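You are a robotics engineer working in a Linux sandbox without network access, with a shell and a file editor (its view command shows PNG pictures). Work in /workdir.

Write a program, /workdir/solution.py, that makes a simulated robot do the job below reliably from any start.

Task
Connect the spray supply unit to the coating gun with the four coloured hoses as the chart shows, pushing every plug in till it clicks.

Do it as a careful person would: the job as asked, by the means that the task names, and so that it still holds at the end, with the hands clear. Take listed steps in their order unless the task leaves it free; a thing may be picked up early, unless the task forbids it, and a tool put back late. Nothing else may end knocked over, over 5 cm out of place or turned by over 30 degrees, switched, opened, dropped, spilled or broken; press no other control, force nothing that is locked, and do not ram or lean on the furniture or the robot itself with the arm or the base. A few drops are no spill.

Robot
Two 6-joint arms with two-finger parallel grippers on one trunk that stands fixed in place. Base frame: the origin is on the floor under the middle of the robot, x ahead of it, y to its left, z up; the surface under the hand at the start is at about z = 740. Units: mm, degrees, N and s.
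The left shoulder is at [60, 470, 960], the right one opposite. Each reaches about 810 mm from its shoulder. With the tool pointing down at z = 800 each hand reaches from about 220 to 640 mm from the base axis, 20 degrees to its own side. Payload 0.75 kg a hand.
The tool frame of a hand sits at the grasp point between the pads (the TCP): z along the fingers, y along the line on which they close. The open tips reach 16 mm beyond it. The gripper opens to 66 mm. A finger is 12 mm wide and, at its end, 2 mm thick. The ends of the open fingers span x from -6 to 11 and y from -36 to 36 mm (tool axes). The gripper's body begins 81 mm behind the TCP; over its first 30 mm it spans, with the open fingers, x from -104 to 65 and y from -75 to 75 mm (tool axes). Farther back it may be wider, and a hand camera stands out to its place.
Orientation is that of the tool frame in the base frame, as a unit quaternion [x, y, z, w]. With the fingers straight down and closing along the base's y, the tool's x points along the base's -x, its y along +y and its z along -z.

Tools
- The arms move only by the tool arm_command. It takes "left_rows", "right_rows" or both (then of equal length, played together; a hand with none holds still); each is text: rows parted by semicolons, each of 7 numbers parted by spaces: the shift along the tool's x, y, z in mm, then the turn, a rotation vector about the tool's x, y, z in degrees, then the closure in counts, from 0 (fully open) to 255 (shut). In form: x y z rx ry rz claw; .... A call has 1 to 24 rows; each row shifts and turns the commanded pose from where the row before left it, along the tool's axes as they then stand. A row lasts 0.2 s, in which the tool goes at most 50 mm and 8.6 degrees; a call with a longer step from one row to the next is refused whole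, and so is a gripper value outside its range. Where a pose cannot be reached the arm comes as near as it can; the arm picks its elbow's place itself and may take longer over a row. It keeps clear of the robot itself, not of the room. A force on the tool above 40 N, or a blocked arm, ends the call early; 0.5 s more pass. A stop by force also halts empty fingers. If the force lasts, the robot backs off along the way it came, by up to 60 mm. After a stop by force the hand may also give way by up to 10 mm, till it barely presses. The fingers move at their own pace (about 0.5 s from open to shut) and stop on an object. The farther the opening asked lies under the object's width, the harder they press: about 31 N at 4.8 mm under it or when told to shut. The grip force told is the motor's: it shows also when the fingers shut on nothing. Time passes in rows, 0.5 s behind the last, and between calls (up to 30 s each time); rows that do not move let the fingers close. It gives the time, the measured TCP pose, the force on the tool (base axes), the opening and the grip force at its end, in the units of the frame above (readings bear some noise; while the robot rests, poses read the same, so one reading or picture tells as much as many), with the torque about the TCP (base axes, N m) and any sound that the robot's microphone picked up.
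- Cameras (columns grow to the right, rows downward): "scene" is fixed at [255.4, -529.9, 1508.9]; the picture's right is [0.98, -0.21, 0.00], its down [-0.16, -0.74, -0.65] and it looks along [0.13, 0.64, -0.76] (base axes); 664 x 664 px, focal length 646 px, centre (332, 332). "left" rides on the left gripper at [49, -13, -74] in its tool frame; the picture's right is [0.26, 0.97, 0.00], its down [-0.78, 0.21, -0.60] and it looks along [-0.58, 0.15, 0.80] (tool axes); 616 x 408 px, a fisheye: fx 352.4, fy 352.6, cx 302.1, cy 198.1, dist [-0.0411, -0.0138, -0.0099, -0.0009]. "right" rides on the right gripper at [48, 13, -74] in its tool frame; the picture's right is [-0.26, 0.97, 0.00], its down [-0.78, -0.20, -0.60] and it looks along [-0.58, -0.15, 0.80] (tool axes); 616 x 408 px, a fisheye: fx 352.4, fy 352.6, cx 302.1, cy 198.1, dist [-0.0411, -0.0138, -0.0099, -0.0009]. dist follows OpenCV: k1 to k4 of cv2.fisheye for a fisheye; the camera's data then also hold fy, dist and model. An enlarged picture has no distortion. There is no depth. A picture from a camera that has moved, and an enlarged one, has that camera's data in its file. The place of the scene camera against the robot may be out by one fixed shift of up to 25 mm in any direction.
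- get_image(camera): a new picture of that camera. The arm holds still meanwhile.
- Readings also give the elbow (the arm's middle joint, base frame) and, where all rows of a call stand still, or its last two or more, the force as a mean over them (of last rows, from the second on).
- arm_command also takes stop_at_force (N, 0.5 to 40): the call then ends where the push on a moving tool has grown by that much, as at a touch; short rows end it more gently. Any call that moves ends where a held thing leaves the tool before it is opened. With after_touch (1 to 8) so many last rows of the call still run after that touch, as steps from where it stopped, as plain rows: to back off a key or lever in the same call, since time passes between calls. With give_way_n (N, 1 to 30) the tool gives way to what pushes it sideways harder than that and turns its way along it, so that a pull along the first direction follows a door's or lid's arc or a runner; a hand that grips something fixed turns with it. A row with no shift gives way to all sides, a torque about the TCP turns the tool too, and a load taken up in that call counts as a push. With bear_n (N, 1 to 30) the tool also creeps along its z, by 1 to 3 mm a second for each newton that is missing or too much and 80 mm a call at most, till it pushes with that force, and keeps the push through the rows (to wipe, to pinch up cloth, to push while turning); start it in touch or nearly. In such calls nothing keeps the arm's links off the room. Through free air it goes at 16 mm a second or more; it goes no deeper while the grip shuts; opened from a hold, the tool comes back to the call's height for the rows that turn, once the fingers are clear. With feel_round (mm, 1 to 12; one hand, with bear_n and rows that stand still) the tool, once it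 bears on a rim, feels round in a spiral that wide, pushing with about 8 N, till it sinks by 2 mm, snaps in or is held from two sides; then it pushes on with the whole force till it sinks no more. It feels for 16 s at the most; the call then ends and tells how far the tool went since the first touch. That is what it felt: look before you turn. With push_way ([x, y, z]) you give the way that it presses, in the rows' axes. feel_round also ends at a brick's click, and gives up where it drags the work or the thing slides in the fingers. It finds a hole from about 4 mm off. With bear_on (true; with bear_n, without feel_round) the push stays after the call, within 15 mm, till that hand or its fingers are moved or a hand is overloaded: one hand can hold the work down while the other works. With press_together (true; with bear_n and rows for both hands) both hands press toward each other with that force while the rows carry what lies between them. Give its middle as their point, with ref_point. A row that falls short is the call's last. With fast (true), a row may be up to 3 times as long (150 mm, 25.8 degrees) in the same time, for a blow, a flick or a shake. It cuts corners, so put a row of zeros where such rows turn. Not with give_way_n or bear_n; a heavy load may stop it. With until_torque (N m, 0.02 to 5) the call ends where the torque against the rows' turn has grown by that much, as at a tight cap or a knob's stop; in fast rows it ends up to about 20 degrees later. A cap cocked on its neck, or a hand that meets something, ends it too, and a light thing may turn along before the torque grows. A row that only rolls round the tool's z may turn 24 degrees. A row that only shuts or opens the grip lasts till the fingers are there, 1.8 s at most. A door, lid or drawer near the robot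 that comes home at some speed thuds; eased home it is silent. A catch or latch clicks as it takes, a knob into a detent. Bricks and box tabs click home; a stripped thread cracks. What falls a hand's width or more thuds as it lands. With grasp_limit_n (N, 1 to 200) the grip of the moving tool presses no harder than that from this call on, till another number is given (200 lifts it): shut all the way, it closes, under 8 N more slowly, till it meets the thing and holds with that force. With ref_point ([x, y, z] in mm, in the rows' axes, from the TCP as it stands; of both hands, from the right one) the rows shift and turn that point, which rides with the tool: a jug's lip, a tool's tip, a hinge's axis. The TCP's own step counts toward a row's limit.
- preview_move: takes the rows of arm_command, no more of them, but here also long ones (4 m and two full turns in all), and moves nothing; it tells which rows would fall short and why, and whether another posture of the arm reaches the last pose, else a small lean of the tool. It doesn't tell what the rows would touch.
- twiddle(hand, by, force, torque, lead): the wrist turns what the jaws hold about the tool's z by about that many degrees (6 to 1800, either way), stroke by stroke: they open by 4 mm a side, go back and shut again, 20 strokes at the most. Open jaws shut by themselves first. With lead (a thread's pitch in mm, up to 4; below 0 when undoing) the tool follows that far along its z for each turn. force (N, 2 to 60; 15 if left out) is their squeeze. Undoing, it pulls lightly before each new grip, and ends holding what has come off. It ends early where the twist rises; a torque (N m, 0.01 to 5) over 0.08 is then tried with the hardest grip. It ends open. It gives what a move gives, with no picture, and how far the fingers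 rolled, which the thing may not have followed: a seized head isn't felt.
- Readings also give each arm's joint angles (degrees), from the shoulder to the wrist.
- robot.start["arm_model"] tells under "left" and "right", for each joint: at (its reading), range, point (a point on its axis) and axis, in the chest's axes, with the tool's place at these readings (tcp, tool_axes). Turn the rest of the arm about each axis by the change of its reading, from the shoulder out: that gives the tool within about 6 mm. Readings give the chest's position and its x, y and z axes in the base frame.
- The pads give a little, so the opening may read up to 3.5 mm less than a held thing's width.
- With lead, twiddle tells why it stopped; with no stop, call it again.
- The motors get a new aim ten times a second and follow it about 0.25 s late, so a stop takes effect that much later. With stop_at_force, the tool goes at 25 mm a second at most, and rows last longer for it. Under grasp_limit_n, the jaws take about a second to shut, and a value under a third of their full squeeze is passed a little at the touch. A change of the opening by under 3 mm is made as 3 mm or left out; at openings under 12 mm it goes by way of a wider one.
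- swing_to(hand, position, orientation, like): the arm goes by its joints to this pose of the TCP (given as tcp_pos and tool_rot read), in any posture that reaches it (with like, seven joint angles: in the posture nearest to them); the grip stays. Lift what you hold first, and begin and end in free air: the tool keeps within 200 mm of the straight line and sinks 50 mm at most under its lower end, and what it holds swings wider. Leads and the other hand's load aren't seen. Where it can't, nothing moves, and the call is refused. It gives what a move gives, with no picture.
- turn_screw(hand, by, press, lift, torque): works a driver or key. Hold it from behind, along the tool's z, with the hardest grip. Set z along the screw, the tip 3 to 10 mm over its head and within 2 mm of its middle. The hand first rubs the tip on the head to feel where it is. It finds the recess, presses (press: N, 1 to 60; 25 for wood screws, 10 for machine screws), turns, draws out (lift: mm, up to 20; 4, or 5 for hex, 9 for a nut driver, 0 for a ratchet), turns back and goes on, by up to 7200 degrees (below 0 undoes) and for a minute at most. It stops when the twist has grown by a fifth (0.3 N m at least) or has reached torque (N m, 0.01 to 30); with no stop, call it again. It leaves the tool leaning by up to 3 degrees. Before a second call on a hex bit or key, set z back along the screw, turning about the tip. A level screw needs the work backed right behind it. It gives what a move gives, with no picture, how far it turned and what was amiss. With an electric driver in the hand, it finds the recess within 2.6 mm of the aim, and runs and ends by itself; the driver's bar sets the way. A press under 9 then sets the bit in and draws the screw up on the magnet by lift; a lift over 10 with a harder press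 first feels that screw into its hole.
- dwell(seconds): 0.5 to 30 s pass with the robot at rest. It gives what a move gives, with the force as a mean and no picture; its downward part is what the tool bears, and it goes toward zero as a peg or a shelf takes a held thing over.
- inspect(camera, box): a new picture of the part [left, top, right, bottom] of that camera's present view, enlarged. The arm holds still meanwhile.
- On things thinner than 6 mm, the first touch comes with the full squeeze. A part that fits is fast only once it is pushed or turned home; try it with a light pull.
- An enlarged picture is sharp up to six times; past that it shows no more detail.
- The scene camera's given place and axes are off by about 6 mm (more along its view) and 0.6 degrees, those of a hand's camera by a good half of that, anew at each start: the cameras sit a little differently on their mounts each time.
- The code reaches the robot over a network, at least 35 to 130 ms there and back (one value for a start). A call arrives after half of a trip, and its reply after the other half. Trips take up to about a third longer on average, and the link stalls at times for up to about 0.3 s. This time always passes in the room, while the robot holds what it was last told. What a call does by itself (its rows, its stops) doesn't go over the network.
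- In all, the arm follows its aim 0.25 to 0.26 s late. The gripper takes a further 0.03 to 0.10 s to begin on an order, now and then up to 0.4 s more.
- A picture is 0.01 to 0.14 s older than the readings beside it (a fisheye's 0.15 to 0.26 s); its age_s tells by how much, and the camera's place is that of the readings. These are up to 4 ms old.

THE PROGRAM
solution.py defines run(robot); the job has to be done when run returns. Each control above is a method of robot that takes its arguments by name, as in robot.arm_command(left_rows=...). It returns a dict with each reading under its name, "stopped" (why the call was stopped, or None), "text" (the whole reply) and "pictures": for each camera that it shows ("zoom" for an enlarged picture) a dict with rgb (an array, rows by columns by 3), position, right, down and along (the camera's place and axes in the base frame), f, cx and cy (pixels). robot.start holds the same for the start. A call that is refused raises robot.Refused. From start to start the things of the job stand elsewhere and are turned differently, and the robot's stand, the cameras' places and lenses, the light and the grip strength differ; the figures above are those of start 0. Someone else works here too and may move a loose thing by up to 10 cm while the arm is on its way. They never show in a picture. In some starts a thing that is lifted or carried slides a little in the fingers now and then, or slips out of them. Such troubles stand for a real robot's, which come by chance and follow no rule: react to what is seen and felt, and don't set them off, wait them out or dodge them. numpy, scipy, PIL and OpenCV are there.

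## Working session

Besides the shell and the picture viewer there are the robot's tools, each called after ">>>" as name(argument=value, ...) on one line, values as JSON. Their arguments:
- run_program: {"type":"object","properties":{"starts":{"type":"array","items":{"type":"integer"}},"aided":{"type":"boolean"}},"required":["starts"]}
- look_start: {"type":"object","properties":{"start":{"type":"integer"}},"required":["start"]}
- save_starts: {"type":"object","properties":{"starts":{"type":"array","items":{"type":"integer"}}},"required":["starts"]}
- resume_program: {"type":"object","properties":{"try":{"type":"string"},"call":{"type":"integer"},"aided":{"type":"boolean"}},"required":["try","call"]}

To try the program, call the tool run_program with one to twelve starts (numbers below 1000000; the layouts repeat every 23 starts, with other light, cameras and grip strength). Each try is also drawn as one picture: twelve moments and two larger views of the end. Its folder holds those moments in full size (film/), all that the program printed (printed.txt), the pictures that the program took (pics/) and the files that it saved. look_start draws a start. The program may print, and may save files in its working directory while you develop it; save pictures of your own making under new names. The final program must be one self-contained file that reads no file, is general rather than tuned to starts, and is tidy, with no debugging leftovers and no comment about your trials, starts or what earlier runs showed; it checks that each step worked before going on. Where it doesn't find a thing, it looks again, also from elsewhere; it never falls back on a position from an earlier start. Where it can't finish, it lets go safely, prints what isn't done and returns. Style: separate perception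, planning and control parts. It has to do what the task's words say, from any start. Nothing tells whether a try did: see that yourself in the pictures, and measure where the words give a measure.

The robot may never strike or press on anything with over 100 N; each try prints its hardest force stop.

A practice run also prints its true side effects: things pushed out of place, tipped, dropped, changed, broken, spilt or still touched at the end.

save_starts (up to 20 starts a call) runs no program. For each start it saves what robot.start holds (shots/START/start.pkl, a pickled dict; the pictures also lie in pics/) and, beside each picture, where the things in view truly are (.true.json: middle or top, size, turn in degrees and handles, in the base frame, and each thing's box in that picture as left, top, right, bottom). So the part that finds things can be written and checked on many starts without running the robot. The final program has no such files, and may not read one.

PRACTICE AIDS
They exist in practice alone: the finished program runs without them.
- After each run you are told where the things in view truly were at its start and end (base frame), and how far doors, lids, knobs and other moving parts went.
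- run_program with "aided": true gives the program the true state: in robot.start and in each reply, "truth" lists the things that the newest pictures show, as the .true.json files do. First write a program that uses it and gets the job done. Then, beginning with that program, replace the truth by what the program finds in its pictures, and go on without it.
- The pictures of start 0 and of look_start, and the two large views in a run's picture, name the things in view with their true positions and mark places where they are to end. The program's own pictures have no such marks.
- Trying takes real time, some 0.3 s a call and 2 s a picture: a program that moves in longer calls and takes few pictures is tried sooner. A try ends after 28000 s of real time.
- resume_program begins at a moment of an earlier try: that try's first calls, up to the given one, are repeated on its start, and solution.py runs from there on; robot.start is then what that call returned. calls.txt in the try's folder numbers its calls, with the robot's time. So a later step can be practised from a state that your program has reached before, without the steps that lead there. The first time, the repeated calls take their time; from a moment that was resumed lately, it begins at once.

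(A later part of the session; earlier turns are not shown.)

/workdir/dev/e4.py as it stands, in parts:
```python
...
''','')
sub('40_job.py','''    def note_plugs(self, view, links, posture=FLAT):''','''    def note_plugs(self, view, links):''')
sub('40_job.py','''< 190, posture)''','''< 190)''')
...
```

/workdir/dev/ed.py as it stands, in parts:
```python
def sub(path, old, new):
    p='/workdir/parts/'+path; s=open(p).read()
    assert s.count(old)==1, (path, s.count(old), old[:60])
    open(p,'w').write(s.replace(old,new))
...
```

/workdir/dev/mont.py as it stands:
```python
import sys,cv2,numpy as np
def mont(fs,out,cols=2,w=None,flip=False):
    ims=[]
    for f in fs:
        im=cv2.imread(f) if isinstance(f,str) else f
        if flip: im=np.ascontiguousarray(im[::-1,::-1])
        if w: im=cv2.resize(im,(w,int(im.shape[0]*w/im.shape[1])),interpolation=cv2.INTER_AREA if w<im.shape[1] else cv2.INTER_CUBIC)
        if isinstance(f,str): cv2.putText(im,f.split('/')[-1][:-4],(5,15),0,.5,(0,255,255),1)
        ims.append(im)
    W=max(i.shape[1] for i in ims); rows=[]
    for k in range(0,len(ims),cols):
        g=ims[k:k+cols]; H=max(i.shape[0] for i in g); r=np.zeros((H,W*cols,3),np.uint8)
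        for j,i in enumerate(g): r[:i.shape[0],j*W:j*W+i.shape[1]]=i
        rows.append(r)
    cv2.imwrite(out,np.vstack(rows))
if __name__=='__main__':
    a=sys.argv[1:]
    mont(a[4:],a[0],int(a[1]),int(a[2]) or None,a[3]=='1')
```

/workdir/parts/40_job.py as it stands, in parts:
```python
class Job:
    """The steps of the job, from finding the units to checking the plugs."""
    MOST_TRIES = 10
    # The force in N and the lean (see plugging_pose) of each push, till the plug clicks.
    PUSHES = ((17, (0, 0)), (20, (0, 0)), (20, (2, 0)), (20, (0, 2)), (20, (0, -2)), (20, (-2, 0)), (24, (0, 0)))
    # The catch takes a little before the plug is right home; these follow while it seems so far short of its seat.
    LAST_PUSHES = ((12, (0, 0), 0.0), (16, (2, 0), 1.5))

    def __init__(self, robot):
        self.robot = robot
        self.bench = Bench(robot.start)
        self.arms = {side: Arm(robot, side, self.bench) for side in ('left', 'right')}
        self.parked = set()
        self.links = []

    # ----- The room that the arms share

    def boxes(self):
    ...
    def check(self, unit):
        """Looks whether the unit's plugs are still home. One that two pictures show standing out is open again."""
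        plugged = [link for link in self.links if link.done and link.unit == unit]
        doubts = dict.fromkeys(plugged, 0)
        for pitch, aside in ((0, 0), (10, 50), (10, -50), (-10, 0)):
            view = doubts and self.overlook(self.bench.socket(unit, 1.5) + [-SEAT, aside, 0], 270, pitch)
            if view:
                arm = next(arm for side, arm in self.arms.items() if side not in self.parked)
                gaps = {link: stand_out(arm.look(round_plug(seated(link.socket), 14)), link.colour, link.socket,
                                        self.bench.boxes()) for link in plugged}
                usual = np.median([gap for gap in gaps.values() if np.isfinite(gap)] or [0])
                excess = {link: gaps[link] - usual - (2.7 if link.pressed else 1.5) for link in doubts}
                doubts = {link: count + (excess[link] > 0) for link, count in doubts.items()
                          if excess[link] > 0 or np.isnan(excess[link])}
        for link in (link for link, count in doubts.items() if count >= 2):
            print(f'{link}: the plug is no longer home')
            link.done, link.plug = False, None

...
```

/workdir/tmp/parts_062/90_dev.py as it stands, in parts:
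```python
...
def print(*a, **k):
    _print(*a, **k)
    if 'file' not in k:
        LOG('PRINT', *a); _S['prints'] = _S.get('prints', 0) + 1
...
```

View /workdir/tmp/m.png

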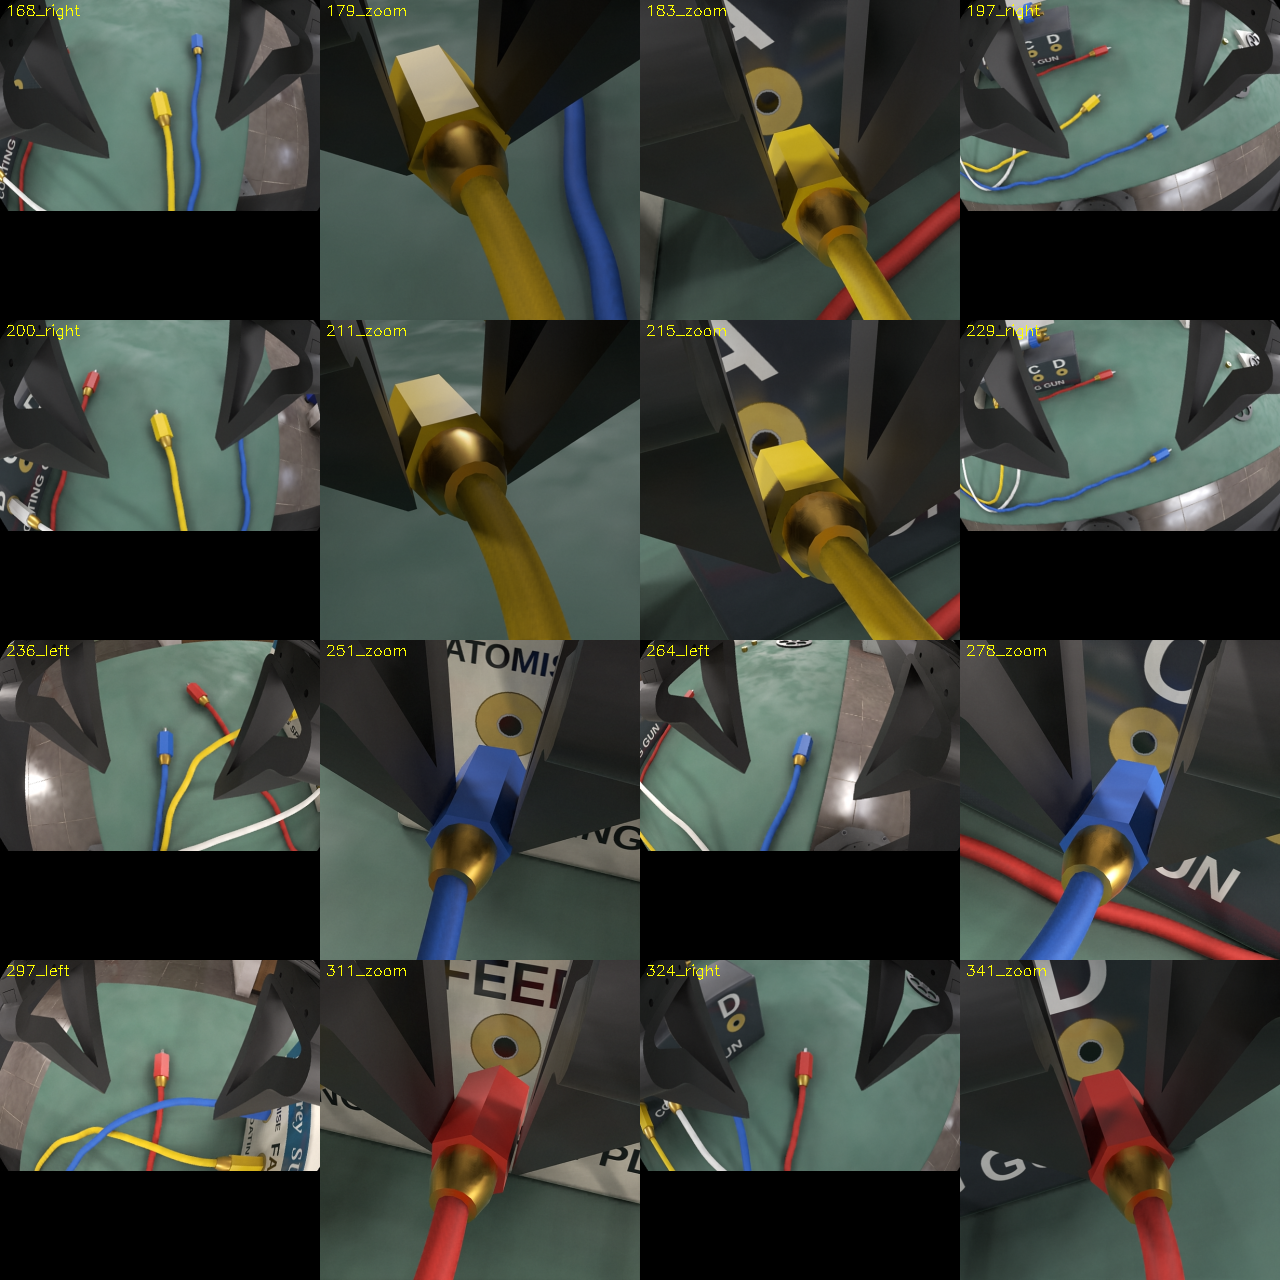

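>>> run_program(starts=[2013,2014,2015,2016,2017,2018,2019,2020,2021,2022,2023,2034])

```text
start 2013: the program ran to its end; ended at 480 s after 305 calls; force stops 13, the hardest at 40 N; side effects: none; picture: runs/064_start2013/film.png
truly, at the start (base frame, mm): blue spray hose middle [457.0, 195.0, 744.0]; blue hose plug middle [490.0, 449.0, 747.0], turned -5.0 degrees; blue hose plug middle [434.0, -61.0, 747.0], turned -178.0 degrees; yellow spray hose middle [345.0, 89.0, 744.0]; yellow hose plug middle [352.0, 346.0, 747.0], turned -1.0 degrees; yellow hose plug middle [339.0, -167.0, 747.0], turned 179.0 degrees; red spray hose middle [519.0, 125.0, 748.0]; red hose plug middle [428.0, 362.0, 748.0], turned 32.0 degrees; red hose plug middle [542.0, -126.0, 747.0], turned 173.0 degrees; white spray hose middle [407.0, 80.0, 744.0]; white hose plug middle [404.0, 337.0, 747.0], turned 1.0 degrees; white hose plug middle [409.0, -176.0, 747.0], turned -179.0 degrees
truly, at the end (base frame, mm): blue spray hose middle [438.0, 147.0, 770.0]; blue hose plug middle [544.0, 314.0, 790.0], turned -89.0 degrees; blue hose plug middle [543.0, -22.0, 790.0], turned -93.0 degrees; yellow spray hose middle [428.0, 142.0, 770.0]; yellow hose plug middle [544.0, 268.0, 789.0], turned -88.0 degrees; yellow hose plug middle [544.0, 68.0, 790.0], turned -88.0 degrees; red spray hose middle [434.0, 94.0, 766.0]; red hose plug middle [544.0, 222.0, 790.0], turned -90.0 degrees; red hose plug middle [544.0, -69.0, 790.0], turned -91.0 degrees; white spray hose middle [415.0, 108.0, 766.0]; white hose plug middle [544.0, 22.0, 790.0], turned -87.0 degrees; basket top plate middle [452.0, -450.0, 752.0], turned -90.0 degrees; basket frame middle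 [542.0, -620.0, 788.0], turned -90.0 degrees; brass basket nut middle [562.0, -480.0, 746.0], turned 90.0 degrees; brass basket nut middle [562.0, -425.0, 746.0], turned 90.0 degrees; glass basket tube middle [472.0, -773.0, 787.0], turned -90.0 degrees

start 2014: the program ran to its end; ended at 491 s after 315 calls; force stops 9, the hardest at 40 N; side effects: none; picture: runs/064_start2014/film.png
truly, at the start (base frame, mm): blue spray hose middle [421.0, 42.0, 744.0]; blue hose plug middle [460.0, 296.0, 747.0], turned -7.0 degrees; blue hose plug middle [404.0, -214.0, 747.0], turned -179.0 degrees; yellow spray hose middle [285.0, 130.0, 744.0]; yellow hose plug middle [289.0, 387.0, 747.0], turned -1.0 degrees; yellow hose plug middle [282.0, -126.0, 747.0], turned 179.0 degrees; red spray hose middle [430.0, 75.0, 746.0]; red hose plug middle [393.0, 329.0, 748.0], turned 6.0 degrees; red hose plug middle [484.0, -176.0, 748.0], turned -170.0 degrees; white spray hose middle [394.0, 202.0, 744.0]; white hose plug middle [455.0, 452.0, 747.0], turned -14.0 degrees; white hose plug middle [334.0, -47.0, 747.0], turned 166.0 degrees
truly, at the end (base frame, mm): blue spray hose middle [391.0, 143.0, 764.0]; blue hose plug middle [494.0, 314.0, 790.0], turned -90.0 degrees; blue hose plug middle [494.0, -23.0, 790.0], turned -90.0 degrees; yellow spray hose middle [374.0, 143.0, 770.0]; yellow hose plug middle [494.0, 268.0, 790.0], turned -90.0 degrees; yellow hose plug middle [494.0, 69.0, 790.0], turned -89.0 degrees; red spray hose middle [386.0, 94.0, 766.0]; red hose plug middle [494.0, 222.0, 790.0], turned -89.0 degrees; red hose plug middle [494.0, -69.0, 790.0], turned -91.0 degrees; white spray hose middle [365.0, 109.0, 766.0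]; white hose plug middle [494.0, 23.0, 790.0], turned -90.0 degrees; basket top plate middle [402.0, -450.0, 752.0], turned -90.0 degrees; basket frame middle [492.0, -620.0, 788.0], turned -90.0 degrees; brass basket nut middle [512.0, -480.0, 746.0], turned 90.0 degrees; brass basket nut middle [512.0, -425.0, 746.0], turned 90.0 degrees; brass basket nut middle [512.0, -370.0, 746.0], turned 90.0 degrees

start 2015: the program ran to its end; ended at 662 s after 419 calls; force stops 21, the hardest at 48 N; side effects: none; picture: runs/064_start2015/film.png
truly, at the start (base frame, mm): blue spray hose middle [388.0, 94.0, 747.0]; blue hose plug middle [403.0, 349.0, 748.0], turned -1.0 degrees; blue hose plug middle [374.0, -160.0, 747.0], turned -178.0 degrees; yellow spray hose middle [278.0, 41.0, 744.0]; yellow hose plug middle [255.0, 297.0, 747.0], turned 5.0 degrees; yellow hose plug middle [302.0, -214.0, 747.0], turned -175.0 degrees; red spray hose middle [390.0, 172.0, 745.0]; red hose plug middle [398.0, 428.0, 747.0], turned -3.0 degrees; red hose plug middle [366.0, -82.0, 748.0], turned 167.0 degrees; white spray hose middle [294.0, 126.0, 744.0]; white hose plug middle [279.0, 382.0, 747.0], turned 3.0 degrees; white hose plug middle [309.0, -131.0, 747.0], turned -177.0 degrees; hose chart middle [678.0, 85.0, 885.0], turned -98.0 degrees
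truly, at the end (base frame, mm): blue spray hose middle [347.0, 189.0, 764.0]; blue hose plug middle [443.0, 363.0, 790.0], turned -86.0 degrees; blue hose plug middle [444.0, 26.0, 790.0], turned -88.0 degrees; yellow spray hose middle [321.0, 195.0, 768.0]; yellow hose plug middle [443.0, 318.0, 790.0], turned -92.0 degrees; yellow hose plug middle [443.0, 118.0, 790.0], turned -64.0 degrees; red spray hose middle [343.0, 153.0, 764.0]; red hose plug middle [443.0, 272.0, 790.0], turned -90.0 degrees; red hose plug middle [443.0, -18.0, 790.0], turned -94.0 degrees; white spray hose middle [315.0, 161.0, 767.0]; white hose plug middle [444.0, 226.0, 790.0], turned -91.0 degrees; white hose plug middle [444.0, 73.0, 790.0], turned -87.0 degrees; basket top plate middle [352.0, -400.0, 752.0], turned -90.0 degrees; basket frame middle [442.0, -570.0, 788.0], turned -90.0 degrees; glass basket tube middle [372.0, -723.0, 787.0], turned -90.0 degrees; brass basket nut middle [462.0, -430.0, 746.0], turned 90.0 degrees
yellow hose to socket 2 of the supply unit: the plug did not click in
red hose to socket 3 of the supply unit: the plug lies badly in the fingers

start 2016: the program ran to its end; ended at 509 s after 317 calls; force stops 9, the hardest at 40 N; side effects: none; picture: runs/064_start2016/film.png
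truly, at the start (base frame, mm): blue spray hose middle [475.0, -82.0, 744.0]; blue hose plug middle [454.0, 172.0, 747.0], turned -3.0 degrees; blue hose plug middle [512.0, -335.0, 747.0], turned -173.0 degrees; yellow spray hose middle [320.0, -52.0, 744.0]; yellow hose plug middle [291.0, 203.0, 747.0], turned 6.0 degrees; yellow hose plug middle [348.0, -308.0, 747.0], turned -174.0 degrees; red spray hose middle [486.0, 82.0, 745.0]; red hose plug middle [513.0, 337.0, 747.0], turned -5.0 degrees; red hose plug middle [424.0, -163.0, 748.0], turned 156.0 degrees; white spray hose middle [376.0, -32.0, 744.0]; white hose plug middle [347.0, 223.0, 747.0], turned 6.0 degrees; white hose plug middle [405.0, -287.0, 747.0], turned -174.0 degrees
truly, at the end (base frame, mm): blue spray hose middle [390.0, 43.0, 764.0]; blue hose plug middle [494.0, 213.0, 790.0], turned -88.0 degrees; blue hose plug middle [494.0, -123.0, 790.0], turned -91.0 degrees; yellow spray hose middle [378.0, 58.0, 768.0]; yellow hose plug middle [494.0, 168.0, 790.0], turned -91.0 degrees; yellow hose plug middle [494.0, -31.0, 790.0], turned -89.0 degrees; red spray hose middle [388.0, 1.0, 765.0]; red hose plug middle [494.0, 122.0, 790.0], turned -90.0 degrees; red hose plug middle [494.0, -168.0, 790.0], turned -93.0 degrees; white spray hose middle [365.0, 9.0, 766.0]; white hose plug middle [494.0, 76.0, 790.0], turned -90.0 degrees; white hose plug middle [493.0, -77.0, 790.0], turned -89.0 degrees; basket top plate middle [402.0, -550.0, 752.0], turned -90.0 degrees; brass basket nut middle [512.0, -525.0, 746.0], turned 90.0 degrees; brass basket nut middle [512.0, -470.0, 746.0], turned 90.0 degrees; brass basket nut middle [512.0, -580.0, 746.0], turned 90.0 degrees

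start 2017: the program ran to its end; ended at 583 s after 361 calls; force stops 8, the hardest at 40 N; side effects: none; picture: runs/064_start2017/film.png
truly, at the start (base frame, mm): blue spray hose middle [405.0, 76.0, 745.0]; blue hose plug middle [394.0, 332.0, 747.0], turned 2.0 degrees; blue hose plug middle [410.0, -180.0, 747.0], turned 179.0 degrees; yellow spray hose middle [246.0, 188.0, 744.0]; yellow hose plug middle [254.0, 444.0, 747.0], turned -2.0 degrees; yellow hose plug middle [237.0, -69.0, 747.0], turned 178.0 degrees; red spray hose middle [419.0, 208.0, 744.0]; red hose plug middle [451.0, 463.0, 747.0], turned -8.0 degrees; red hose plug middle [367.0, -41.0, 747.0], turned 164.0 degrees; white spray hose middle [332.0, 225.0, 744.0]; white hose plug middle [366.0, 479.0, 747.0], turned -8.0 degrees; white hose plug middle [298.0, -30.0, 747.0], turned 172.0 degrees
truly, at the end (base frame, mm): blue spray hose middle [340.0, 194.0, 765.0]; blue hose plug middle [444.0, 364.0, 790.0], turned -89.0 degrees; blue hose plug middle [444.0, 27.0, 790.0], turned -90.0 degrees; yellow spray hose middle [322.0, 197.0, 768.0]; yellow hose plug middle [444.0, 318.0, 790.0], turned -90.0 degrees; yellow hose plug middle [444.0, 119.0, 790.0], turned -89.0 degrees; red spray hose middle [341.0, 152.0, 765.0]; red hose plug middle [444.0, 272.0, 790.0], turned -90.0 degrees; red hose plug middle [444.0, -18.0, 790.0], turned -91.0 degrees; white spray hose middle [315.0, 158.0, 767.0]; white hose plug middle [444.0, 226.0, 790.0], turned -90.0 degrees; white hose plug middle [444.0, 73.0, 790.0], turned -89.0 degrees; basket top plate middle [352.0, -400.0, 752.0], turned -90.0 degrees; basket frame middle [442.0, -570.0, 788.0], turned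 -90.0 degrees; glass basket tube middle [372.0, -723.0, 787.0], turned -90.0 degrees; brass basket nut middle [462.0, -430.0, 746.0], turned 90.0 degrees

start 2018: the program ran to its end; ended at 501 s after 310 calls; force stops 11, the hardest at 40 N; side effects: none; picture: runs/064_start2018/film.png
truly, at the start (base frame, mm): blue spray hose middle [437.0, -92.0, 744.0]; blue hose plug middle [474.0, 162.0, 747.0], turned 0.0 degrees; blue hose plug middle [388.0, -345.0, 747.0], turned 174.0 degrees; yellow spray hose middle [307.0, -36.0, 745.0]; yellow hose plug middle [355.0, 205.0, 748.0], turned -29.0 degrees; yellow hose plug middle [342.0, -287.0, 747.0], turned -165.0 degrees; red spray hose middle [412.0, -72.0, 745.0]; red hose plug middle [404.0, 183.0, 747.0], turned -3.0 degrees; red hose plug middle [435.0, -328.0, 747.0], turned -175.0 degrees; white spray hose middle [322.0, 77.0, 744.0]; white hose plug middle [284.0, 329.0, 747.0], turned 2.0 degrees; white hose plug middle [392.0, -169.0, 747.0], turned -161.0 degrees
truly, at the end (base frame, mm): blue spray hose middle [390.0, 43.0, 763.0]; blue hose plug middle [493.0, 213.0, 790.0], turned -87.0 degrees; blue hose plug middle [493.0, -123.0, 789.0], turned -91.0 degrees; yellow spray hose middle [376.0, 50.0, 768.0]; yellow hose plug middle [493.0, 168.0, 790.0], turned -90.0 degrees; yellow hose plug middle [494.0, -31.0, 790.0], turned -89.0 degrees; red spray hose middle [385.0, -6.0, 765.0]; red hose plug middle [494.0, 122.0, 790.0], turned -90.0 degrees; red hose plug middle [494.0, -169.0, 790.0], turned -91.0 degrees; white spray hose middle [365.0, 10.0, 766.0]; white hose plug middle [494.0, 76.0, 790.0], turned -91.0 degrees; white hose plug middle [494.0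, -77.0, 790.0], turned -90.0 degrees; basket top plate middle [402.0, -550.0, 752.0], turned -90.0 degrees; brass basket nut middle [512.0, -525.0, 746.0], turned 90.0 degrees; brass basket nut middle [512.0, -470.0, 746.0], turned 90.0 degrees; brass basket nut middle [512.0, -580.0, 746.0], turned 90.0 degrees
blue hose to socket 1 of the supply unit: the plug lies badly in the fingers

start 2019: the program ran to its end; ended at 497 s after 319 calls; force stops 10, the hardest at 40 N; side effects: none; picture: runs/064_start2019/film.png
truly, at the start (base frame, mm): blue spray hose middle [413.0, -40.0, 744.0]; blue hose plug middle [367.0, 212.0, 747.0], turned 15.0 degrees; blue hose plug middle [430.0, -296.0, 747.0], turned -179.0 degrees; yellow spray hose middle [291.0, 71.0, 744.0]; yellow hose plug middle [298.0, 328.0, 747.0], turned -2.0 degrees; yellow hose plug middle [284.0, -186.0, 747.0], turned 178.0 degrees; red spray hose middle [446.0, 77.0, 744.0]; red hose plug middle [430.0, 333.0, 747.0], turned 3.0 degrees; red hose plug middle [461.0, -179.0, 747.0], turned -177.0 degrees; white spray hose middle [341.0, 109.0, 744.0]; white hose plug middle [336.0, 365.0, 747.0], turned 1.0 degrees; white hose plug middle [346.0, -148.0, 747.0], turned -179.0 degrees
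truly, at the end (base frame, mm): blue spray hose middle [390.0, 98.0, 765.0]; blue hose plug middle [493.0, 263.0, 790.0], turned -87.0 degrees; blue hose plug middle [494.0, -73.0, 790.0], turned -91.0 degrees; yellow spray hose middle [374.0, 90.0, 767.0]; yellow hose plug middle [494.0, 218.0, 790.0], turned -90.0 degrees; yellow hose plug middle [494.0, 19.0, 790.0], turned -88.0 degrees; red spray hose middle [383.0, 45.0, 767.0]; red hose plug middle [494.0, 172.0, 790.0], turned -89.0 degrees; red hose plug middle [494.0, -119.0, 790.0], turned -91.0 degrees; white spray hose middle [365.0, 53.0, 766.0]; white hose plug middle [494.0, 126.0, 790.0], turned -91.0 degrees; white hose plug middle [494.0, -27.0, 790.0], turned -90.0 degrees; basket top plate middle [402.0, -500.0, 752.0], turned -90.0 degrees; brass basket nut middle [512.0, -530.0, 746.0], turned 90.0 degrees; basket frame middle [492.0, -670.0, 788.0], turned -90.0 degrees; basket hanger rod middle [587.0, -500.0, 790.0], turned 90.0 degrees

start 2020: the program ran to its end; ended at 737 s after 487 calls; force stops 7, the hardest at 40 N; side effects: none; picture: runs/064_start2020/film.png
truly, at the start (base frame, mm): blue spray hose middle [382.0, 134.0, 748.0]; blue hose plug middle [336.0, 383.0, 748.0], turned 23.0 degrees; blue hose plug middle [371.0, -120.0, 748.0], turned 177.0 degrees; yellow spray hose middle [246.0, 128.0, 744.0]; yellow hose plug middle [236.0, 385.0, 747.0], turned 2.0 degrees; yellow hose plug middle [256.0, -128.0, 747.0], turned -178.0 degrees; red spray hose middle [417.0, -20.0, 745.0]; red hose plug middle [435.0, 229.0, 748.0], turned -19.0 degrees; red hose plug middle [452.0, -272.0, 748.0], turned -170.0 degrees; white spray hose middle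 [344.0, 105.0, 744.0]; white hose plug middle [398.0, 356.0, 747.0], turned -12.0 degrees; white hose plug middle [297.0, -147.0, 747.0], turned 169.0 degrees
truly, at the end (base frame, mm): blue spray hose middle [338.0, 95.0, 771.0]; blue hose plug middle [444.0, 264.0, 790.0], turned -90.0 degrees; blue hose plug middle [444.0, -73.0, 790.0], turned -91.0 degrees; yellow spray hose middle [318.0, 115.0, 766.0]; yellow hose plug middle [444.0, 218.0, 790.0], turned -90.0 degrees; yellow hose plug middle [444.0, 19.0, 790.0], turned -88.0 degrees; red spray hose middle [334.0, 43.0, 773.0]; red hose plug middle [444.0, 172.0, 790.0], turned -90.0 degrees; red hose plug middle [444.0, -119.0, 790.0], turned -90.0 degrees; white spray hose middle [324.0, 64.0, 771.0]; white hose plug middle [444.0, 126.0, 790.0], turned -91.0 degrees; white hose plug middle [444.0, -27.0, 790.0], turned -90.0 degrees; basket top plate middle [352.0, -500.0, 752.0], turned -90.0 degrees; brass basket nut middle [462.0, -530.0, 746.0], turned 90.0 degrees; brass basket nut middle [462.0, -475.0, 746.0], turned 90.0 degrees; brass basket nut middle [462.0, -420.0, 746.0], turned 90.0 degrees
red hose to socket 3 of the supply unit: the plug lies badly in the fingers
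blue hose to socket 1 of the supply unit: the fingers are 5 mm apart, so they do not hold the plug
blue hose to socket 1 of the supply unit: the plug has moved too far in the fingers
yellow hose to socket 2 of the supply unit: the plug is no longer home

start 2021: the program ran to its end; ended at 588 s after 384 calls; force stops 10, the hardest at 40 N; side effects: none; picture: runs/064_start2021/film.png
truly, at the start (base frame, mm): blue spray hose middle [415.0, 48.0, 744.0]; blue hose plug middle [407.0, 304.0, 747.0], turned 2.0 degrees; blue hose plug middle [423.0, -209.0, 747.0], turned -178.0 degrees; yellow spray hose middle [273.0, -38.0, 744.0]; yellow hose plug middle [262.0, 219.0, 747.0], turned 3.0 degrees; yellow hose plug middle [289.0, -295.0, 747.0], turned -172.0 degrees; red spray hose middle [382.0, -14.0, 744.0]; red hose plug middle [391.0, 243.0, 747.0], turned -2.0 degrees; red hose plug middle [373.0, -270.0, 747.0], turned 178.0 degrees; white spray hose middle [329.0, 67.0, 744.0]; white hose plug middle [355.0, 322.0, 747.0], turned -7.0 degrees; white hose plug middle [325.0, -190.0, 747.0], turned -174.0 degrees; hose chart middle [704.0, 51.0, 885.0], turned -88.0 degrees
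truly, at the end (base frame, mm): blue spray hose middle [342.0, 48.0, 766.0]; blue hose plug middle [443.0, 213.0, 790.0], turned -87.0 degrees; blue hose plug middle [444.0, -123.0, 790.0], turned -91.0 degrees; yellow spray hose middle [317.0, 72.0, 766.0]; yellow hose plug middle [443.0, 167.0, 790.0], turned -88.0 degrees; yellow hose plug middle [443.0, -31.0, 789.0], turned -87.0 degrees; red spray hose middle [329.0, -20.0, 774.0]; red hose plug middle [444.0, 122.0, 790.0], turned -89.0 degrees; red hose plug middle [444.0, -169.0, 790.0], turned -90.0 degrees; white spray hose middle [315.0, 5.0, 766.0]; white hose plug middle [443.0, 76.0, 790.0], turned -92.0 degrees; white hose plug middle [444.0, -77.0, 790.0], turned -90.0 degrees; basket top plate middle [352.0, -550.0, 752.0], turned -90.0 degrees; brass basket nut middle [462.0, -525.0, 746.0], turned 90.0 degrees; brass basket nut middle [462.0, -470.0, 746.0], turned 90.0 degrees; brass basket nut middle [462.0, -580.0, 746.0], turned 90.0 degrees
red hose to socket 3 of the supply unit: the fingers are 0 mm apart, so they do not hold the plug
red hose to socket 3 of the supply unit: the plug is no longer home

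start 2022: the program ran to its end; ended at 504 s after 330 calls; force stops 8, the hardest at 40 N; side effects: none; picture: runs/064_start2022/film.png
truly, at the start (base frame, mm): blue spray hose middle [464.0, 115.0, 746.0]; blue hose plug middle [502.0, 367.0, 747.0], turned 2.0 degrees; blue hose plug middle [373.0, -122.0, 748.0], turned 153.0 degrees; yellow spray hose middle [323.0, -33.0, 744.0]; yellow hose plug middle [297.0, 223.0, 747.0], turned 6.0 degrees; yellow hose plug middle [349.0, -288.0, 747.0], turned -174.0 degrees; red spray hose middle [458.0, 11.0, 744.0]; red hose plug middle [451.0, 267.0, 747.0], turned 6.0 degrees; red hose plug middle [430.0, -242.0, 747.0], turned 172.0 degrees; white spray hose middle [418.0, 77.0, 744.0]; white hose plug middle [407.0, 333.0, 747.0], turned -1.0 degrees; white hose plug middle [455.0, -177.0, 748.0], turned -167.0 degrees; hose chart middle [738.0, 96.0, 885.0], turned -91.0 degrees
truly, at the end (base frame, mm): blue spray hose middle [391.0, 100.0, 766.0]; blue hose plug middle [494.0, 264.0, 790.0], turned -89.0 degrees; blue hose plug middle [494.0, -73.0, 790.0], turned -91.0 degrees; yellow spray hose middle [374.0, 96.0, 766.0]; yellow hose plug middle [494.0, 218.0, 790.0], turned -89.0 degrees; yellow hose plug middle [494.0, 19.0, 790.0], turned -88.0 degrees; red spray hose middle [382.0, 42.0, 766.0]; red hose plug middle [494.0, 172.0, 790.0], turned -89.0 degrees; red hose plug middle [494.0, -118.0, 790.0], turned -91.0 degrees; white spray hose middle [365.0, 40.0, 768.0]; white hose plug middle [494.0, 126.0, 790.0], turned -91.0 degrees; white hose plug middle [494.0, -27.0, 790.0], turned -89.0 degrees; basket top plate middle [402.0, -500.0, 752.0], turned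 -90.0 degrees; brass basket nut middle [512.0, -530.0, 746.0], turned 90.0 degrees; brass basket nut middle [512.0, -475.0, 746.0], turned 90.0 degrees; brass basket nut middle [512.0, -420.0, 746.0], turned 90.0 degrees

start 2023: the program ran to its end; ended at 510 s after 325 calls; force stops 8, the hardest at 40 N; side effects: none; picture: runs/064_start2023/film.png
truly, at the start (base frame, mm): blue spray hose middle [433.0, 28.0, 744.0]; blue hose plug middle [442.0, 277.0, 747.0], turned -14.0 degrees; blue hose plug middle [500.0, -216.0, 747.0], turned -157.0 degrees; yellow spray hose middle [291.0, 142.0, 744.0]; yellow hose plug middle [298.0, 398.0, 747.0], turned -2.0 degrees; yellow hose plug middle [283.0, -115.0, 747.0], turned 178.0 degrees; red spray hose middle [452.0, 15.0, 747.0]; red hose plug middle [477.0, 271.0, 748.0], turned -6.0 degrees; red hose plug middle [421.0, -240.0, 748.0], turned 176.0 degrees; white spray hose middle [362.0, 204.0, 744.0]; white hose plug middle [394.0, 457.0, 747.0], turned -10.0 degrees; white hose plug middle [343.0, -52.0, 747.0], turned 174.0 degrees
truly, at the end (base frame, mm): blue spray hose middle [387.0, 142.0, 772.0]; blue hose plug middle [494.0, 314.0, 790.0], turned -89.0 degrees; blue hose plug middle [494.0, -22.0, 790.0], turned -91.0 degrees; yellow spray hose middle [378.0, 162.0, 768.0]; yellow hose plug middle [494.0, 68.0, 790.0], turned -88.0 degrees; red spray hose middle [379.0, 83.0, 769.0]; red hose plug middle [494.0, -69.0, 790.0], turned -90.0 degrees; white spray hose middle [364.0, 108.0, 772.0]; white hose plug middle [494.0, 23.0, 790.0], turned -90.0 degrees; basket top plate middle [402.0, -450.0, 752.0], turned -90.0 degrees; basket frame middle [492.0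, -620.0, 788.0], turned -90.0 degrees; brass basket nut middle [512.0, -480.0, 746.0], turned 90.0 degrees; brass basket nut middle [512.0, -425.0, 746.0], turned 90.0 degrees; brass basket nut middle [512.0, -370.0, 746.0], turned 90.0 degrees; basket hanger rod middle [587.0, -450.0, 790.0], turned 90.0 degrees; glass basket tube middle [422.0, -773.0, 787.0], turned -90.0 degrees

start 2034: the program ran to its end; ended at 498 s after 339 calls; force stops 7, the hardest at 40 N; side effects: none; picture: runs/064_start2034/film.png
truly, at the start (base frame, mm): blue spray hose middle [413.0, 298.0, 745.0]; blue hose plug middle [355.0, 548.0, 747.0], turned 10.0 degrees; blue hose plug middle [484.0, 51.0, 747.0], turned -162.0 degrees; yellow spray hose middle [304.0, 84.0, 744.0]; yellow hose plug middle [288.0, 340.0, 747.0], turned 4.0 degrees; yellow hose plug middle [321.0, -172.0, 747.0], turned -175.0 degrees; red spray hose middle [404.0, 154.0, 744.0]; red hose plug middle [470.0, 402.0, 747.0], turned -15.0 degrees; red hose plug middle [377.0, -100.0, 747.0], turned -175.0 degrees; white spray hose middle [319.0, 267.0, 744.0]; white hose plug middle [289.0, 522.0, 747.0], turned 7.0 degrees; white hose plug middle [341.0, 11.0, 747.0], turned -178.0 degrees; basket frame middle [492.0, -520.0, 788.0], turned -90.0 degrees; basket top plate middle [402.0, -350.0, 752.0], turned -90.0 degrees; glass basket tube middle [422.0, -673.0, 787.0], turned -90.0 degrees; basket hanger rod middle [587.0, -350.0, 790.0], turned 90.0 degrees
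truly, at the end (base frame, mm): blue spray hose middle [387.0, 246.0, 768.0]; blue hose plug middle [494.0, 414.0, 790.0], turned -89.0 degrees; blue hose plug middle [493.0, 78.0, 790.0], turned -92.0 degrees; yellow spray hose middle [377.0, 251.0, 773.0]; yellow hose plug middle [492.0, 368.0, 789.0], turned -91.0 degrees; yellow hose plug middle [494.0, 169.0, 790.0], turned -89.0 degrees; red spray hose middle [386.0, 196.0, 765.0]; red hose plug middle [494.0, 322.0, 790.0], turned -91.0 degrees; red hose plug middle [494.0, 31.0, 790.0], turned -91.0 degrees; white spray hose middle [366.0, 209.0, 766.0]; white hose plug middle [494.0, 276.0, 790.0], turned -90.0 degrees; white hose plug middle [493.0, 123.0, 790.0], turned -89.0 degrees; basket frame middle [492.0, -520.0, 788.0], turned -90.0 degrees; basket top plate middle [402.0, -350.0, 752.0], turned -90.0 degrees; brass basket nut middle [512.0, -380.0, 746.0], turned 90.0 degrees; tube draining board middle [452.0, -725.0, 751.0], turned -90.0 degrees
red hose to socket 4 of the gun unit: the plug cannot be seen from close by
red hose to socket 3 of the supply unit: the left arm was stopped: stopped in row 2 (left hand): the held thing left the tool; the commanded pose is now the measured one
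```

```bash
cd /workdir; cat > dev/lastz.py <<'E'
import sys,glob,os
from mont import mont
import cv2
ims=[]
for run in sys.argv[2:]:
    fs=sorted(glob.glob(f'/workdir/runs/{run}/pics/*.png'),key=lambda f:int(os.path.basename(f).split('_')[0]))
    print(run,[os.path.basename(f)[:-4] for f in fs[-16:]])
    z=[f for f in fs if 'zoom' in f][-8:]
    for f in z:
        im=cv2.resize(cv2.imread(f)[::-1,::-1].copy(),(200,200),interpolation=cv2.INTER_AREA)
        cv2.putText(im,run[-4:]+' '+os.path.basename(f)[:3],(5,15),0,.5,(0,255,255),1)
        ims.append(im)
mont(ims,sys.argv[1],8,None)
E
cd dev; python lastz.py ../tmp/m.png 064_start2013 064_start2014 064_start2023 064_start2015 064_start2034
```

```text
064_start2013 ['318_zoom', '329_left', '330_zoom', '331_zoom', '332_zoom', '333_zoom', '335_left', '336_zoom', '337_zoom', '338_zoom', '339_zoom', '341_left', '342_zoom', '343_zoom', '344_zoom', '345_zoom']
064_start2014 ['320_left', '321_zoom', '324_zoom', '331_zoom', '333_zoom', '335_zoom', '344_left', '345_zoom', '346_zoom', '347_zoom', '348_zoom', '351_left', '352_zoom', '353_zoom', '354_zoom', '355_zoom']
064_start2023 ['331_left', '332_zoom', '335_zoom', '342_zoom', '344_zoom', '346_zoom', '355_left', '356_zoom', '357_zoom', '358_zoom', '359_zoom', '362_left', '363_zoom', '364_zoom', '365_zoom', '366_zoom']
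064_start2015 ['432_left', '433_zoom', '436_zoom', '442_zoom', '446_zoom', '448_zoom', '457_left', '458_zoom', '459_zoom', '460_zoom', '461_zoom', '463_left', '464_zoom', '465_zoom', '466_zoom', '467_zoom']
064_start2034 ['346_left', '347_zoom', '350_zoom', '356_zoom', '358_zoom', '360_zoom', '370_left', '371_zoom', '372_zoom', '373_zoom', '374_zoom', '376_left', '377_zoom', '378_zoom', '379_zoom', '380_zoom']
```

View /workdir/tmp/m.png

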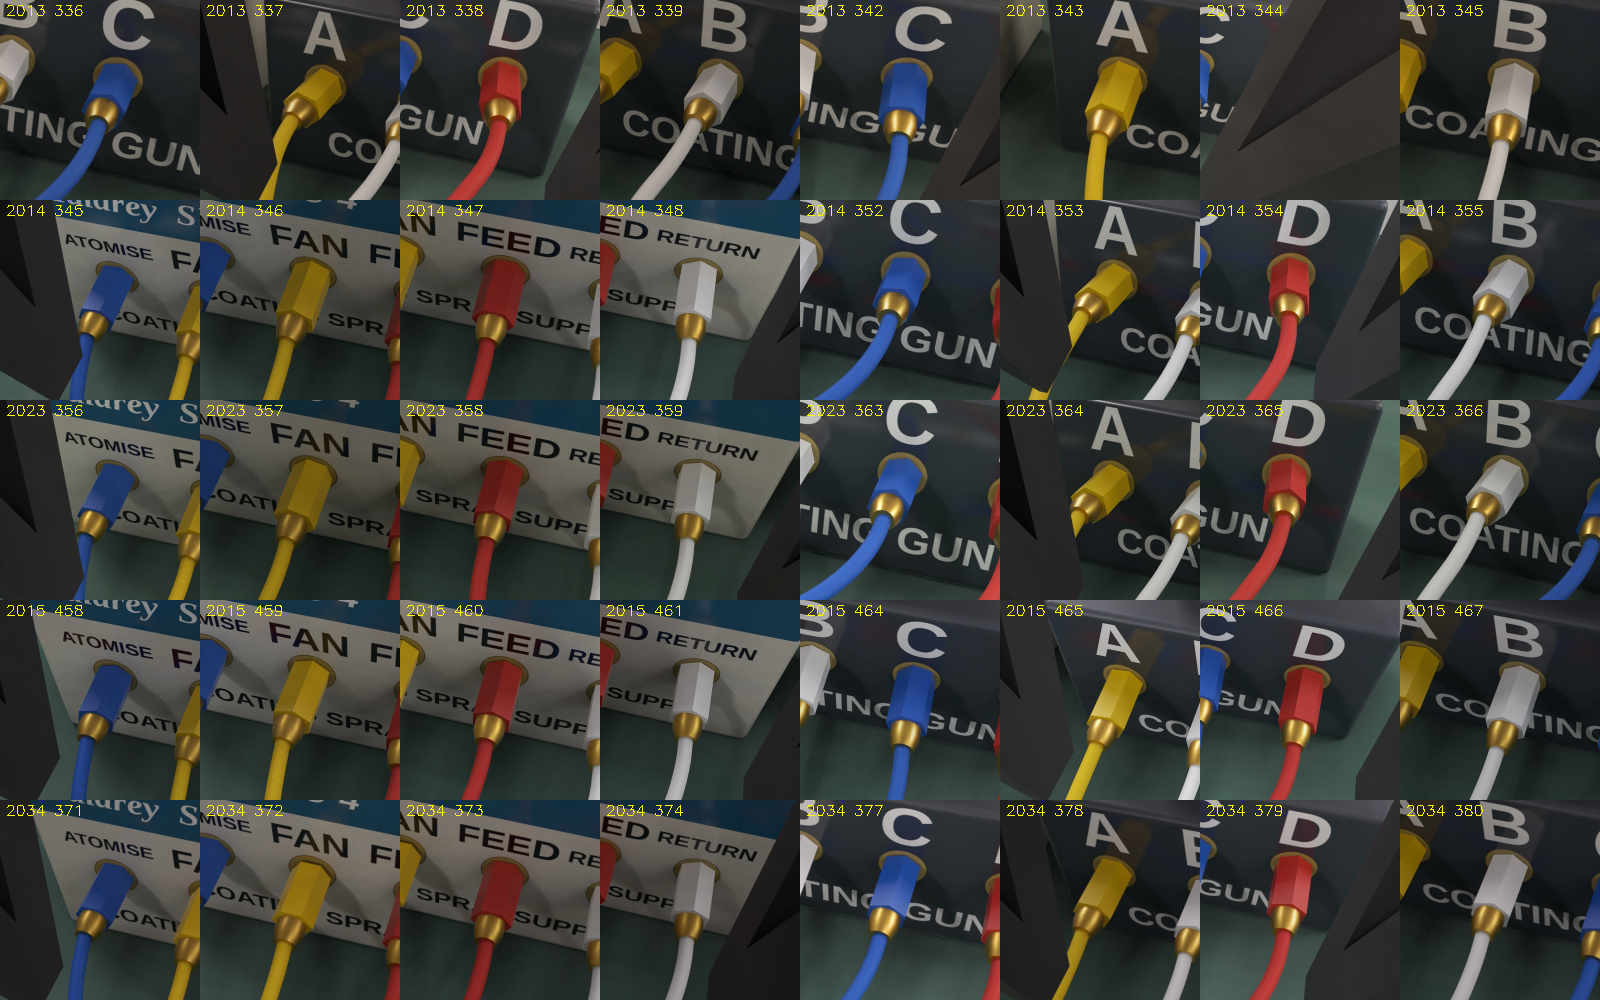

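```bash
cd /workdir/runs; python ../dev/mont.py ../tmp/m.png 4 360 1 064_start2013/pics/33[0-3]_zoom.png 064_start2034/pics/37[1-4]_zoom.png; grep -h "stand_out" 062_start1178/log.txt | head -12; grep -n "stand_out" -A6 ../parts/90_dev.py | head -30
```

```text
495.2 #321   stand_out blue 1.9
495.2 #322   stand_out yellow 2.0
495.2 #323   stand_out red 1.4
495.2 #324   stand_out white 1.3
503.0 #327   stand_out blue 0.6
503.0 #328   stand_out yellow 0.5
503.0 #329   stand_out red 0.3
503.0 #330   stand_out white 0.7
57:_wrap(_G, 'find_in_socket', _plugs); _wrap(_G, 'stand_out', lambda r, v, c, s, *a: LOG('  stand_out', c, '%.1f' % r))
58-_wrap(_G, 'likeness', lambda r, *a: _S.setdefault('lk', []).append(round(float(r), 2))); _wrap(_G, 'read_column', lambda r, *a: LOG('  column', r and {k: int(v) for k, v in r.items()}, _S.pop('lk')))
59-_wrap(_G, 'chart_fields', lambda r, *a: LOG('  fields', [(c, p.mean((0, 1))) for c, p in r.items()]))
60-_wrap(_G, 'plan_spot', lambda r, *a: LOG('  spot', r and (r.p, r.heading)))
61-_wrap(Bench, 'add_rings', lambda r, b, *a: LOG('  bench', b.middles, a[0], a[3], 'off', b.chains[a[0]].given.rest - b.chains[a[0]].rest, (b.chains[a[0]].given.tool.inverse() @ b.chains[a[0]].tool).p))
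62-def _mv(r, arm, *stops, **k):
63-    g = stops[-1]
```

View /workdir/tmp/m.png

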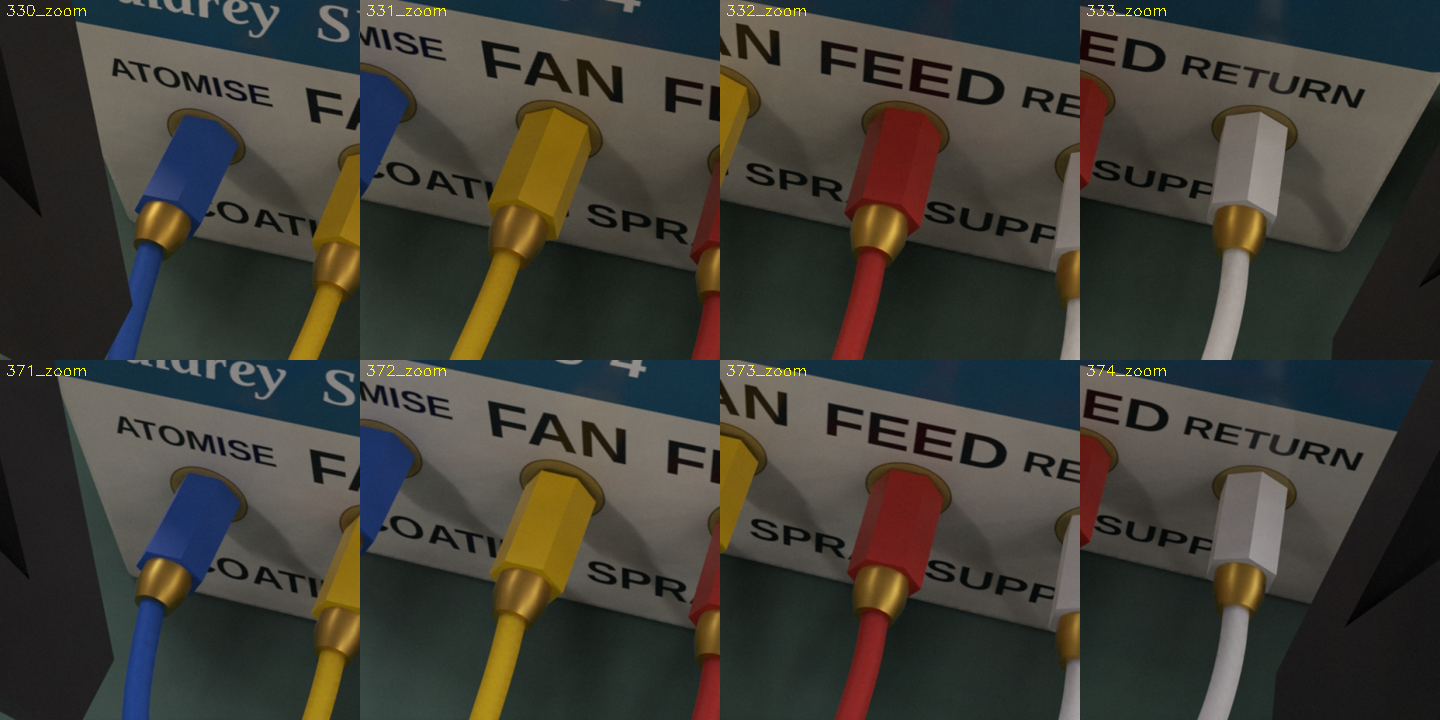

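```bash
cd /workdir/runs; python3 - <<'E'
import glob,re,numpy as np
ex=[]
for f in sorted(glob.glob('0[4-6][0-9]_start*/log.txt')):
    if int(f[:3])<50: continue
    groups={}
    for l in open(f):
        m=re.match(r'([\d.]+) #(\d+)\s+stand_out (\w+) (\S+)',l)
        if m: groups.setdefault(m[1],[]).append((m[3],float(m[4])))
    out=[]
    for t,g in groups.items():
        v=np.array([x for _,x in g]); ok=np.isfinite(v)
        if not ok.any(): continue
        e=v-np.median(v[ok]); ex+=list(e[ok])
        out.append((t,g,e))
    if any(np.nanmax(e)>0.9 for _,_,e in out):
        print(f)
        for t,g,e in out: print('   ',t,' '.join(f'{c[0]}{x:+.1f}' for (c,_),x in zip(g,e)))
ex=np.array(ex); print(len(ex),np.percentile(ex,[1,5,25,50,75,90,95,98,99]))
E
```

```text
050_start1095/log.txt
    477.0 b+0.1 y+0.1 r-0.1 w-0.4
    484.8 b+0.0 y-0.2 r+0.0 w+1.7
    492.0 b+0.0 y-0.4 r+nan w+2.1
    498.9 b-0.2 y+nan r+0.0 w+1.7
    505.6 b-0.1 y-0.2 r+0.0 w+1.8
    535.0 b+0.1 y+0.1 r-0.1 w-0.3
    542.8 b-0.1 y-0.2 r+0.1 w+0.2
050_start1099/log.txt
    482.8 b-0.1 y+0.0 r+0.0 w+0.5
    490.8 b+0.0 y+inf r-0.7 w+1.1
    497.8 b+inf y+0.0 r+nan w+0.0
051_start1107/log.txt
    440.6 b+0.3 y+0.4 r-0.4 w-0.3
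    447.6 b-0.6 y+0.2 r-0.2 w+1.1
051_start1108/log.txt
    492.1 b+1.8 y+0.1 r-0.1 w-0.1
    497.9 b-0.3 y+0.0 r+0.0 w+nan
    505.4 b+0.0 y-0.1 r-0.1 w+0.0
051_start1112/log.txt
    523.8 b-0.1 y+0.2 r-0.2 w+0.1
    530.0 b+0.0 y+1.6 r-0.5 w-0.0
    535.9 b+0.0 y+1.4 r+nan w-0.3
052_start1115/log.txt
    456.4 b-0.1 y-0.1 r+0.0 w+0.1
    464.1 b-0.2 y+0.2 r+1.0 w-0.1
052_start1121/log.txt
    750.8 b-0.0 y-0.3 r+0.1 w+0.2
    764.2 b+0.0 y+inf r-0.1 w+0.2
    771.2 b+0.2 y+inf r+nan w-0.1
    778.1 b-0.2 y+nan r+0.0 w+0.1
    784.8 b+0.0 y+inf r+0.0 w-0.2
    882.0 b+inf y-0.3 r+0.0 w+0.0
    888.2 b+inf y+0.0 r+0.1 w-0.4
    894.0 b+nan y+0.0 r+0.2 w-0.1
    899.0 b+inf y+0.0 r-0.1 w+0.1
    910.8 b+0.4 y-0.1 r+0.1 w-0.3
052_start1125/log.txt
    456.7 b+0.0 y+0.7 r-0.3 w-0.1
    464.2 b-0.1 y+0.0 r-0.6 w+1.2
053_start1121/log.txt
    505.2 b+2.1 y-0.7 r+0.2 w-0.2
    511.0 b+2.7 y-0.6 r+0.5 w-0.5
    516.9 b+nan y+0.0 r+0.9 w-0.3
    523.0 b+1.6 y-0.4 r+0.1 w-0.1
    535.3 b+1.2 y+0.0 r+0.0 w-0.4
    569.2 b+0.2 y-0.6 r+0.2 w-0.1
    581.6 b+1.2 y+0.2 r-0.1 w-0.3
054_start1121/log.txt
    565.4 b+inf y-0.4 r+0.0 w+0.1
    572.3 b+inf y-0.5 r+0.0 w+0.1
    579.8 b+nan y-0.3 r+0.2 w+0.0
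    586.1 b+inf y-0.3 r+0.0 w+0.2
    599.5 b+1.1 y+0.1 r-0.1 w-0.1
    644.1 b-0.0 y-0.4 r+0.0 w+0.0
    656.3 b+1.0 y+0.1 r-0.1 w-0.2
058_start1261/log.txt
    568.4 b-0.0 y+1.6 r+0.1 w-0.5
    575.3 b-0.3 y+1.7 r+0.0 w+nan
    582.5 b+nan y+1.7 r+0.0 w-0.7
    588.8 b-0.1 y+1.3 r+0.1 w-0.4
    597.1 b+0.2 y-0.2 r+0.4 w-0.2
061_start1160/log.txt
    749.1 b-0.5 y+2.0 r-0.2 w+0.2
    755.8 b-0.5 y+2.5 r+0.0 w+nan
    762.3 b+nan y+1.9 r-0.4 w+0.0
    768.4 b-0.1 y+2.0 r-0.0 w+0.0
    776.1 b+0.2 y-0.4 r+0.8 w-0.2
062_start1176/log.txt
    451.4 b+1.5 y-0.1 r-0.2 w+0.2
    459.6 b+inf y+0.0 r-1.4 w+0.7
    465.9 b-0.5 y+0.0 r+nan w+0.5
062_start1180/log.txt
    526.1 b+0.4 y+0.2 r-0.1 w-0.1
    534.1 b-0.8 y+1.6 r-0.7 w+0.7
    540.8 b-0.5 y+0.2 r+nan w+0.0
710 [-0.7455 -0.45   -0.15    0.      0.15    0.4     0.75    1.641   1.841 ]
```

```bash
cd /workdir; cp -r parts tmp/parts_064; cp solution.py tmp/solution_064.py; cd dev; python3 - <<'E'
from ed import sub
sub('40_job.py',"""    LAST_PUSHES = ((12, (0, 0), 0.0), (16, (2, 0), 1.5))
""","""    LAST_PUSHES = ((12, (0, 0), 0.0), (16, (2, 0), 1.5))
    # How much farther out than its neighbours a plug may stand: at first, and once it has been pressed again.
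    SLACK, PRESSED_SLACK = 1.0, 2.7
""")
sub('40_job.py',"""                excess = {link: gaps[link] - usual - (2.7 if link.pressed else 1.5) for link in doubts}
""","""                excess = {link: gaps[link] - usual - (self.PRESSED_SLACK if link.pressed else self.SLACK)
                          for link in doubts}
""")
E
cd ..; dev/mk.sh final; diff tmp/solution_064.py solution.py; awk 'length>120' solution.py
```

```text
2014 solution.py
1484a1485,1486
>     # How much farther out than its neighbours a plug may stand: at first, and once it has been pressed again.
>     SLACK, PRESSED_SLACK = 1.0, 2.7
1979c1981,1982
<                 excess = {link: gaps[link] - usual - (2.7 if link.pressed else 1.5) for link in doubts}
---
>                 excess = {link: gaps[link] - usual - (self.PRESSED_SLACK if link.pressed else self.SLACK)
>                           for link in doubts}
```

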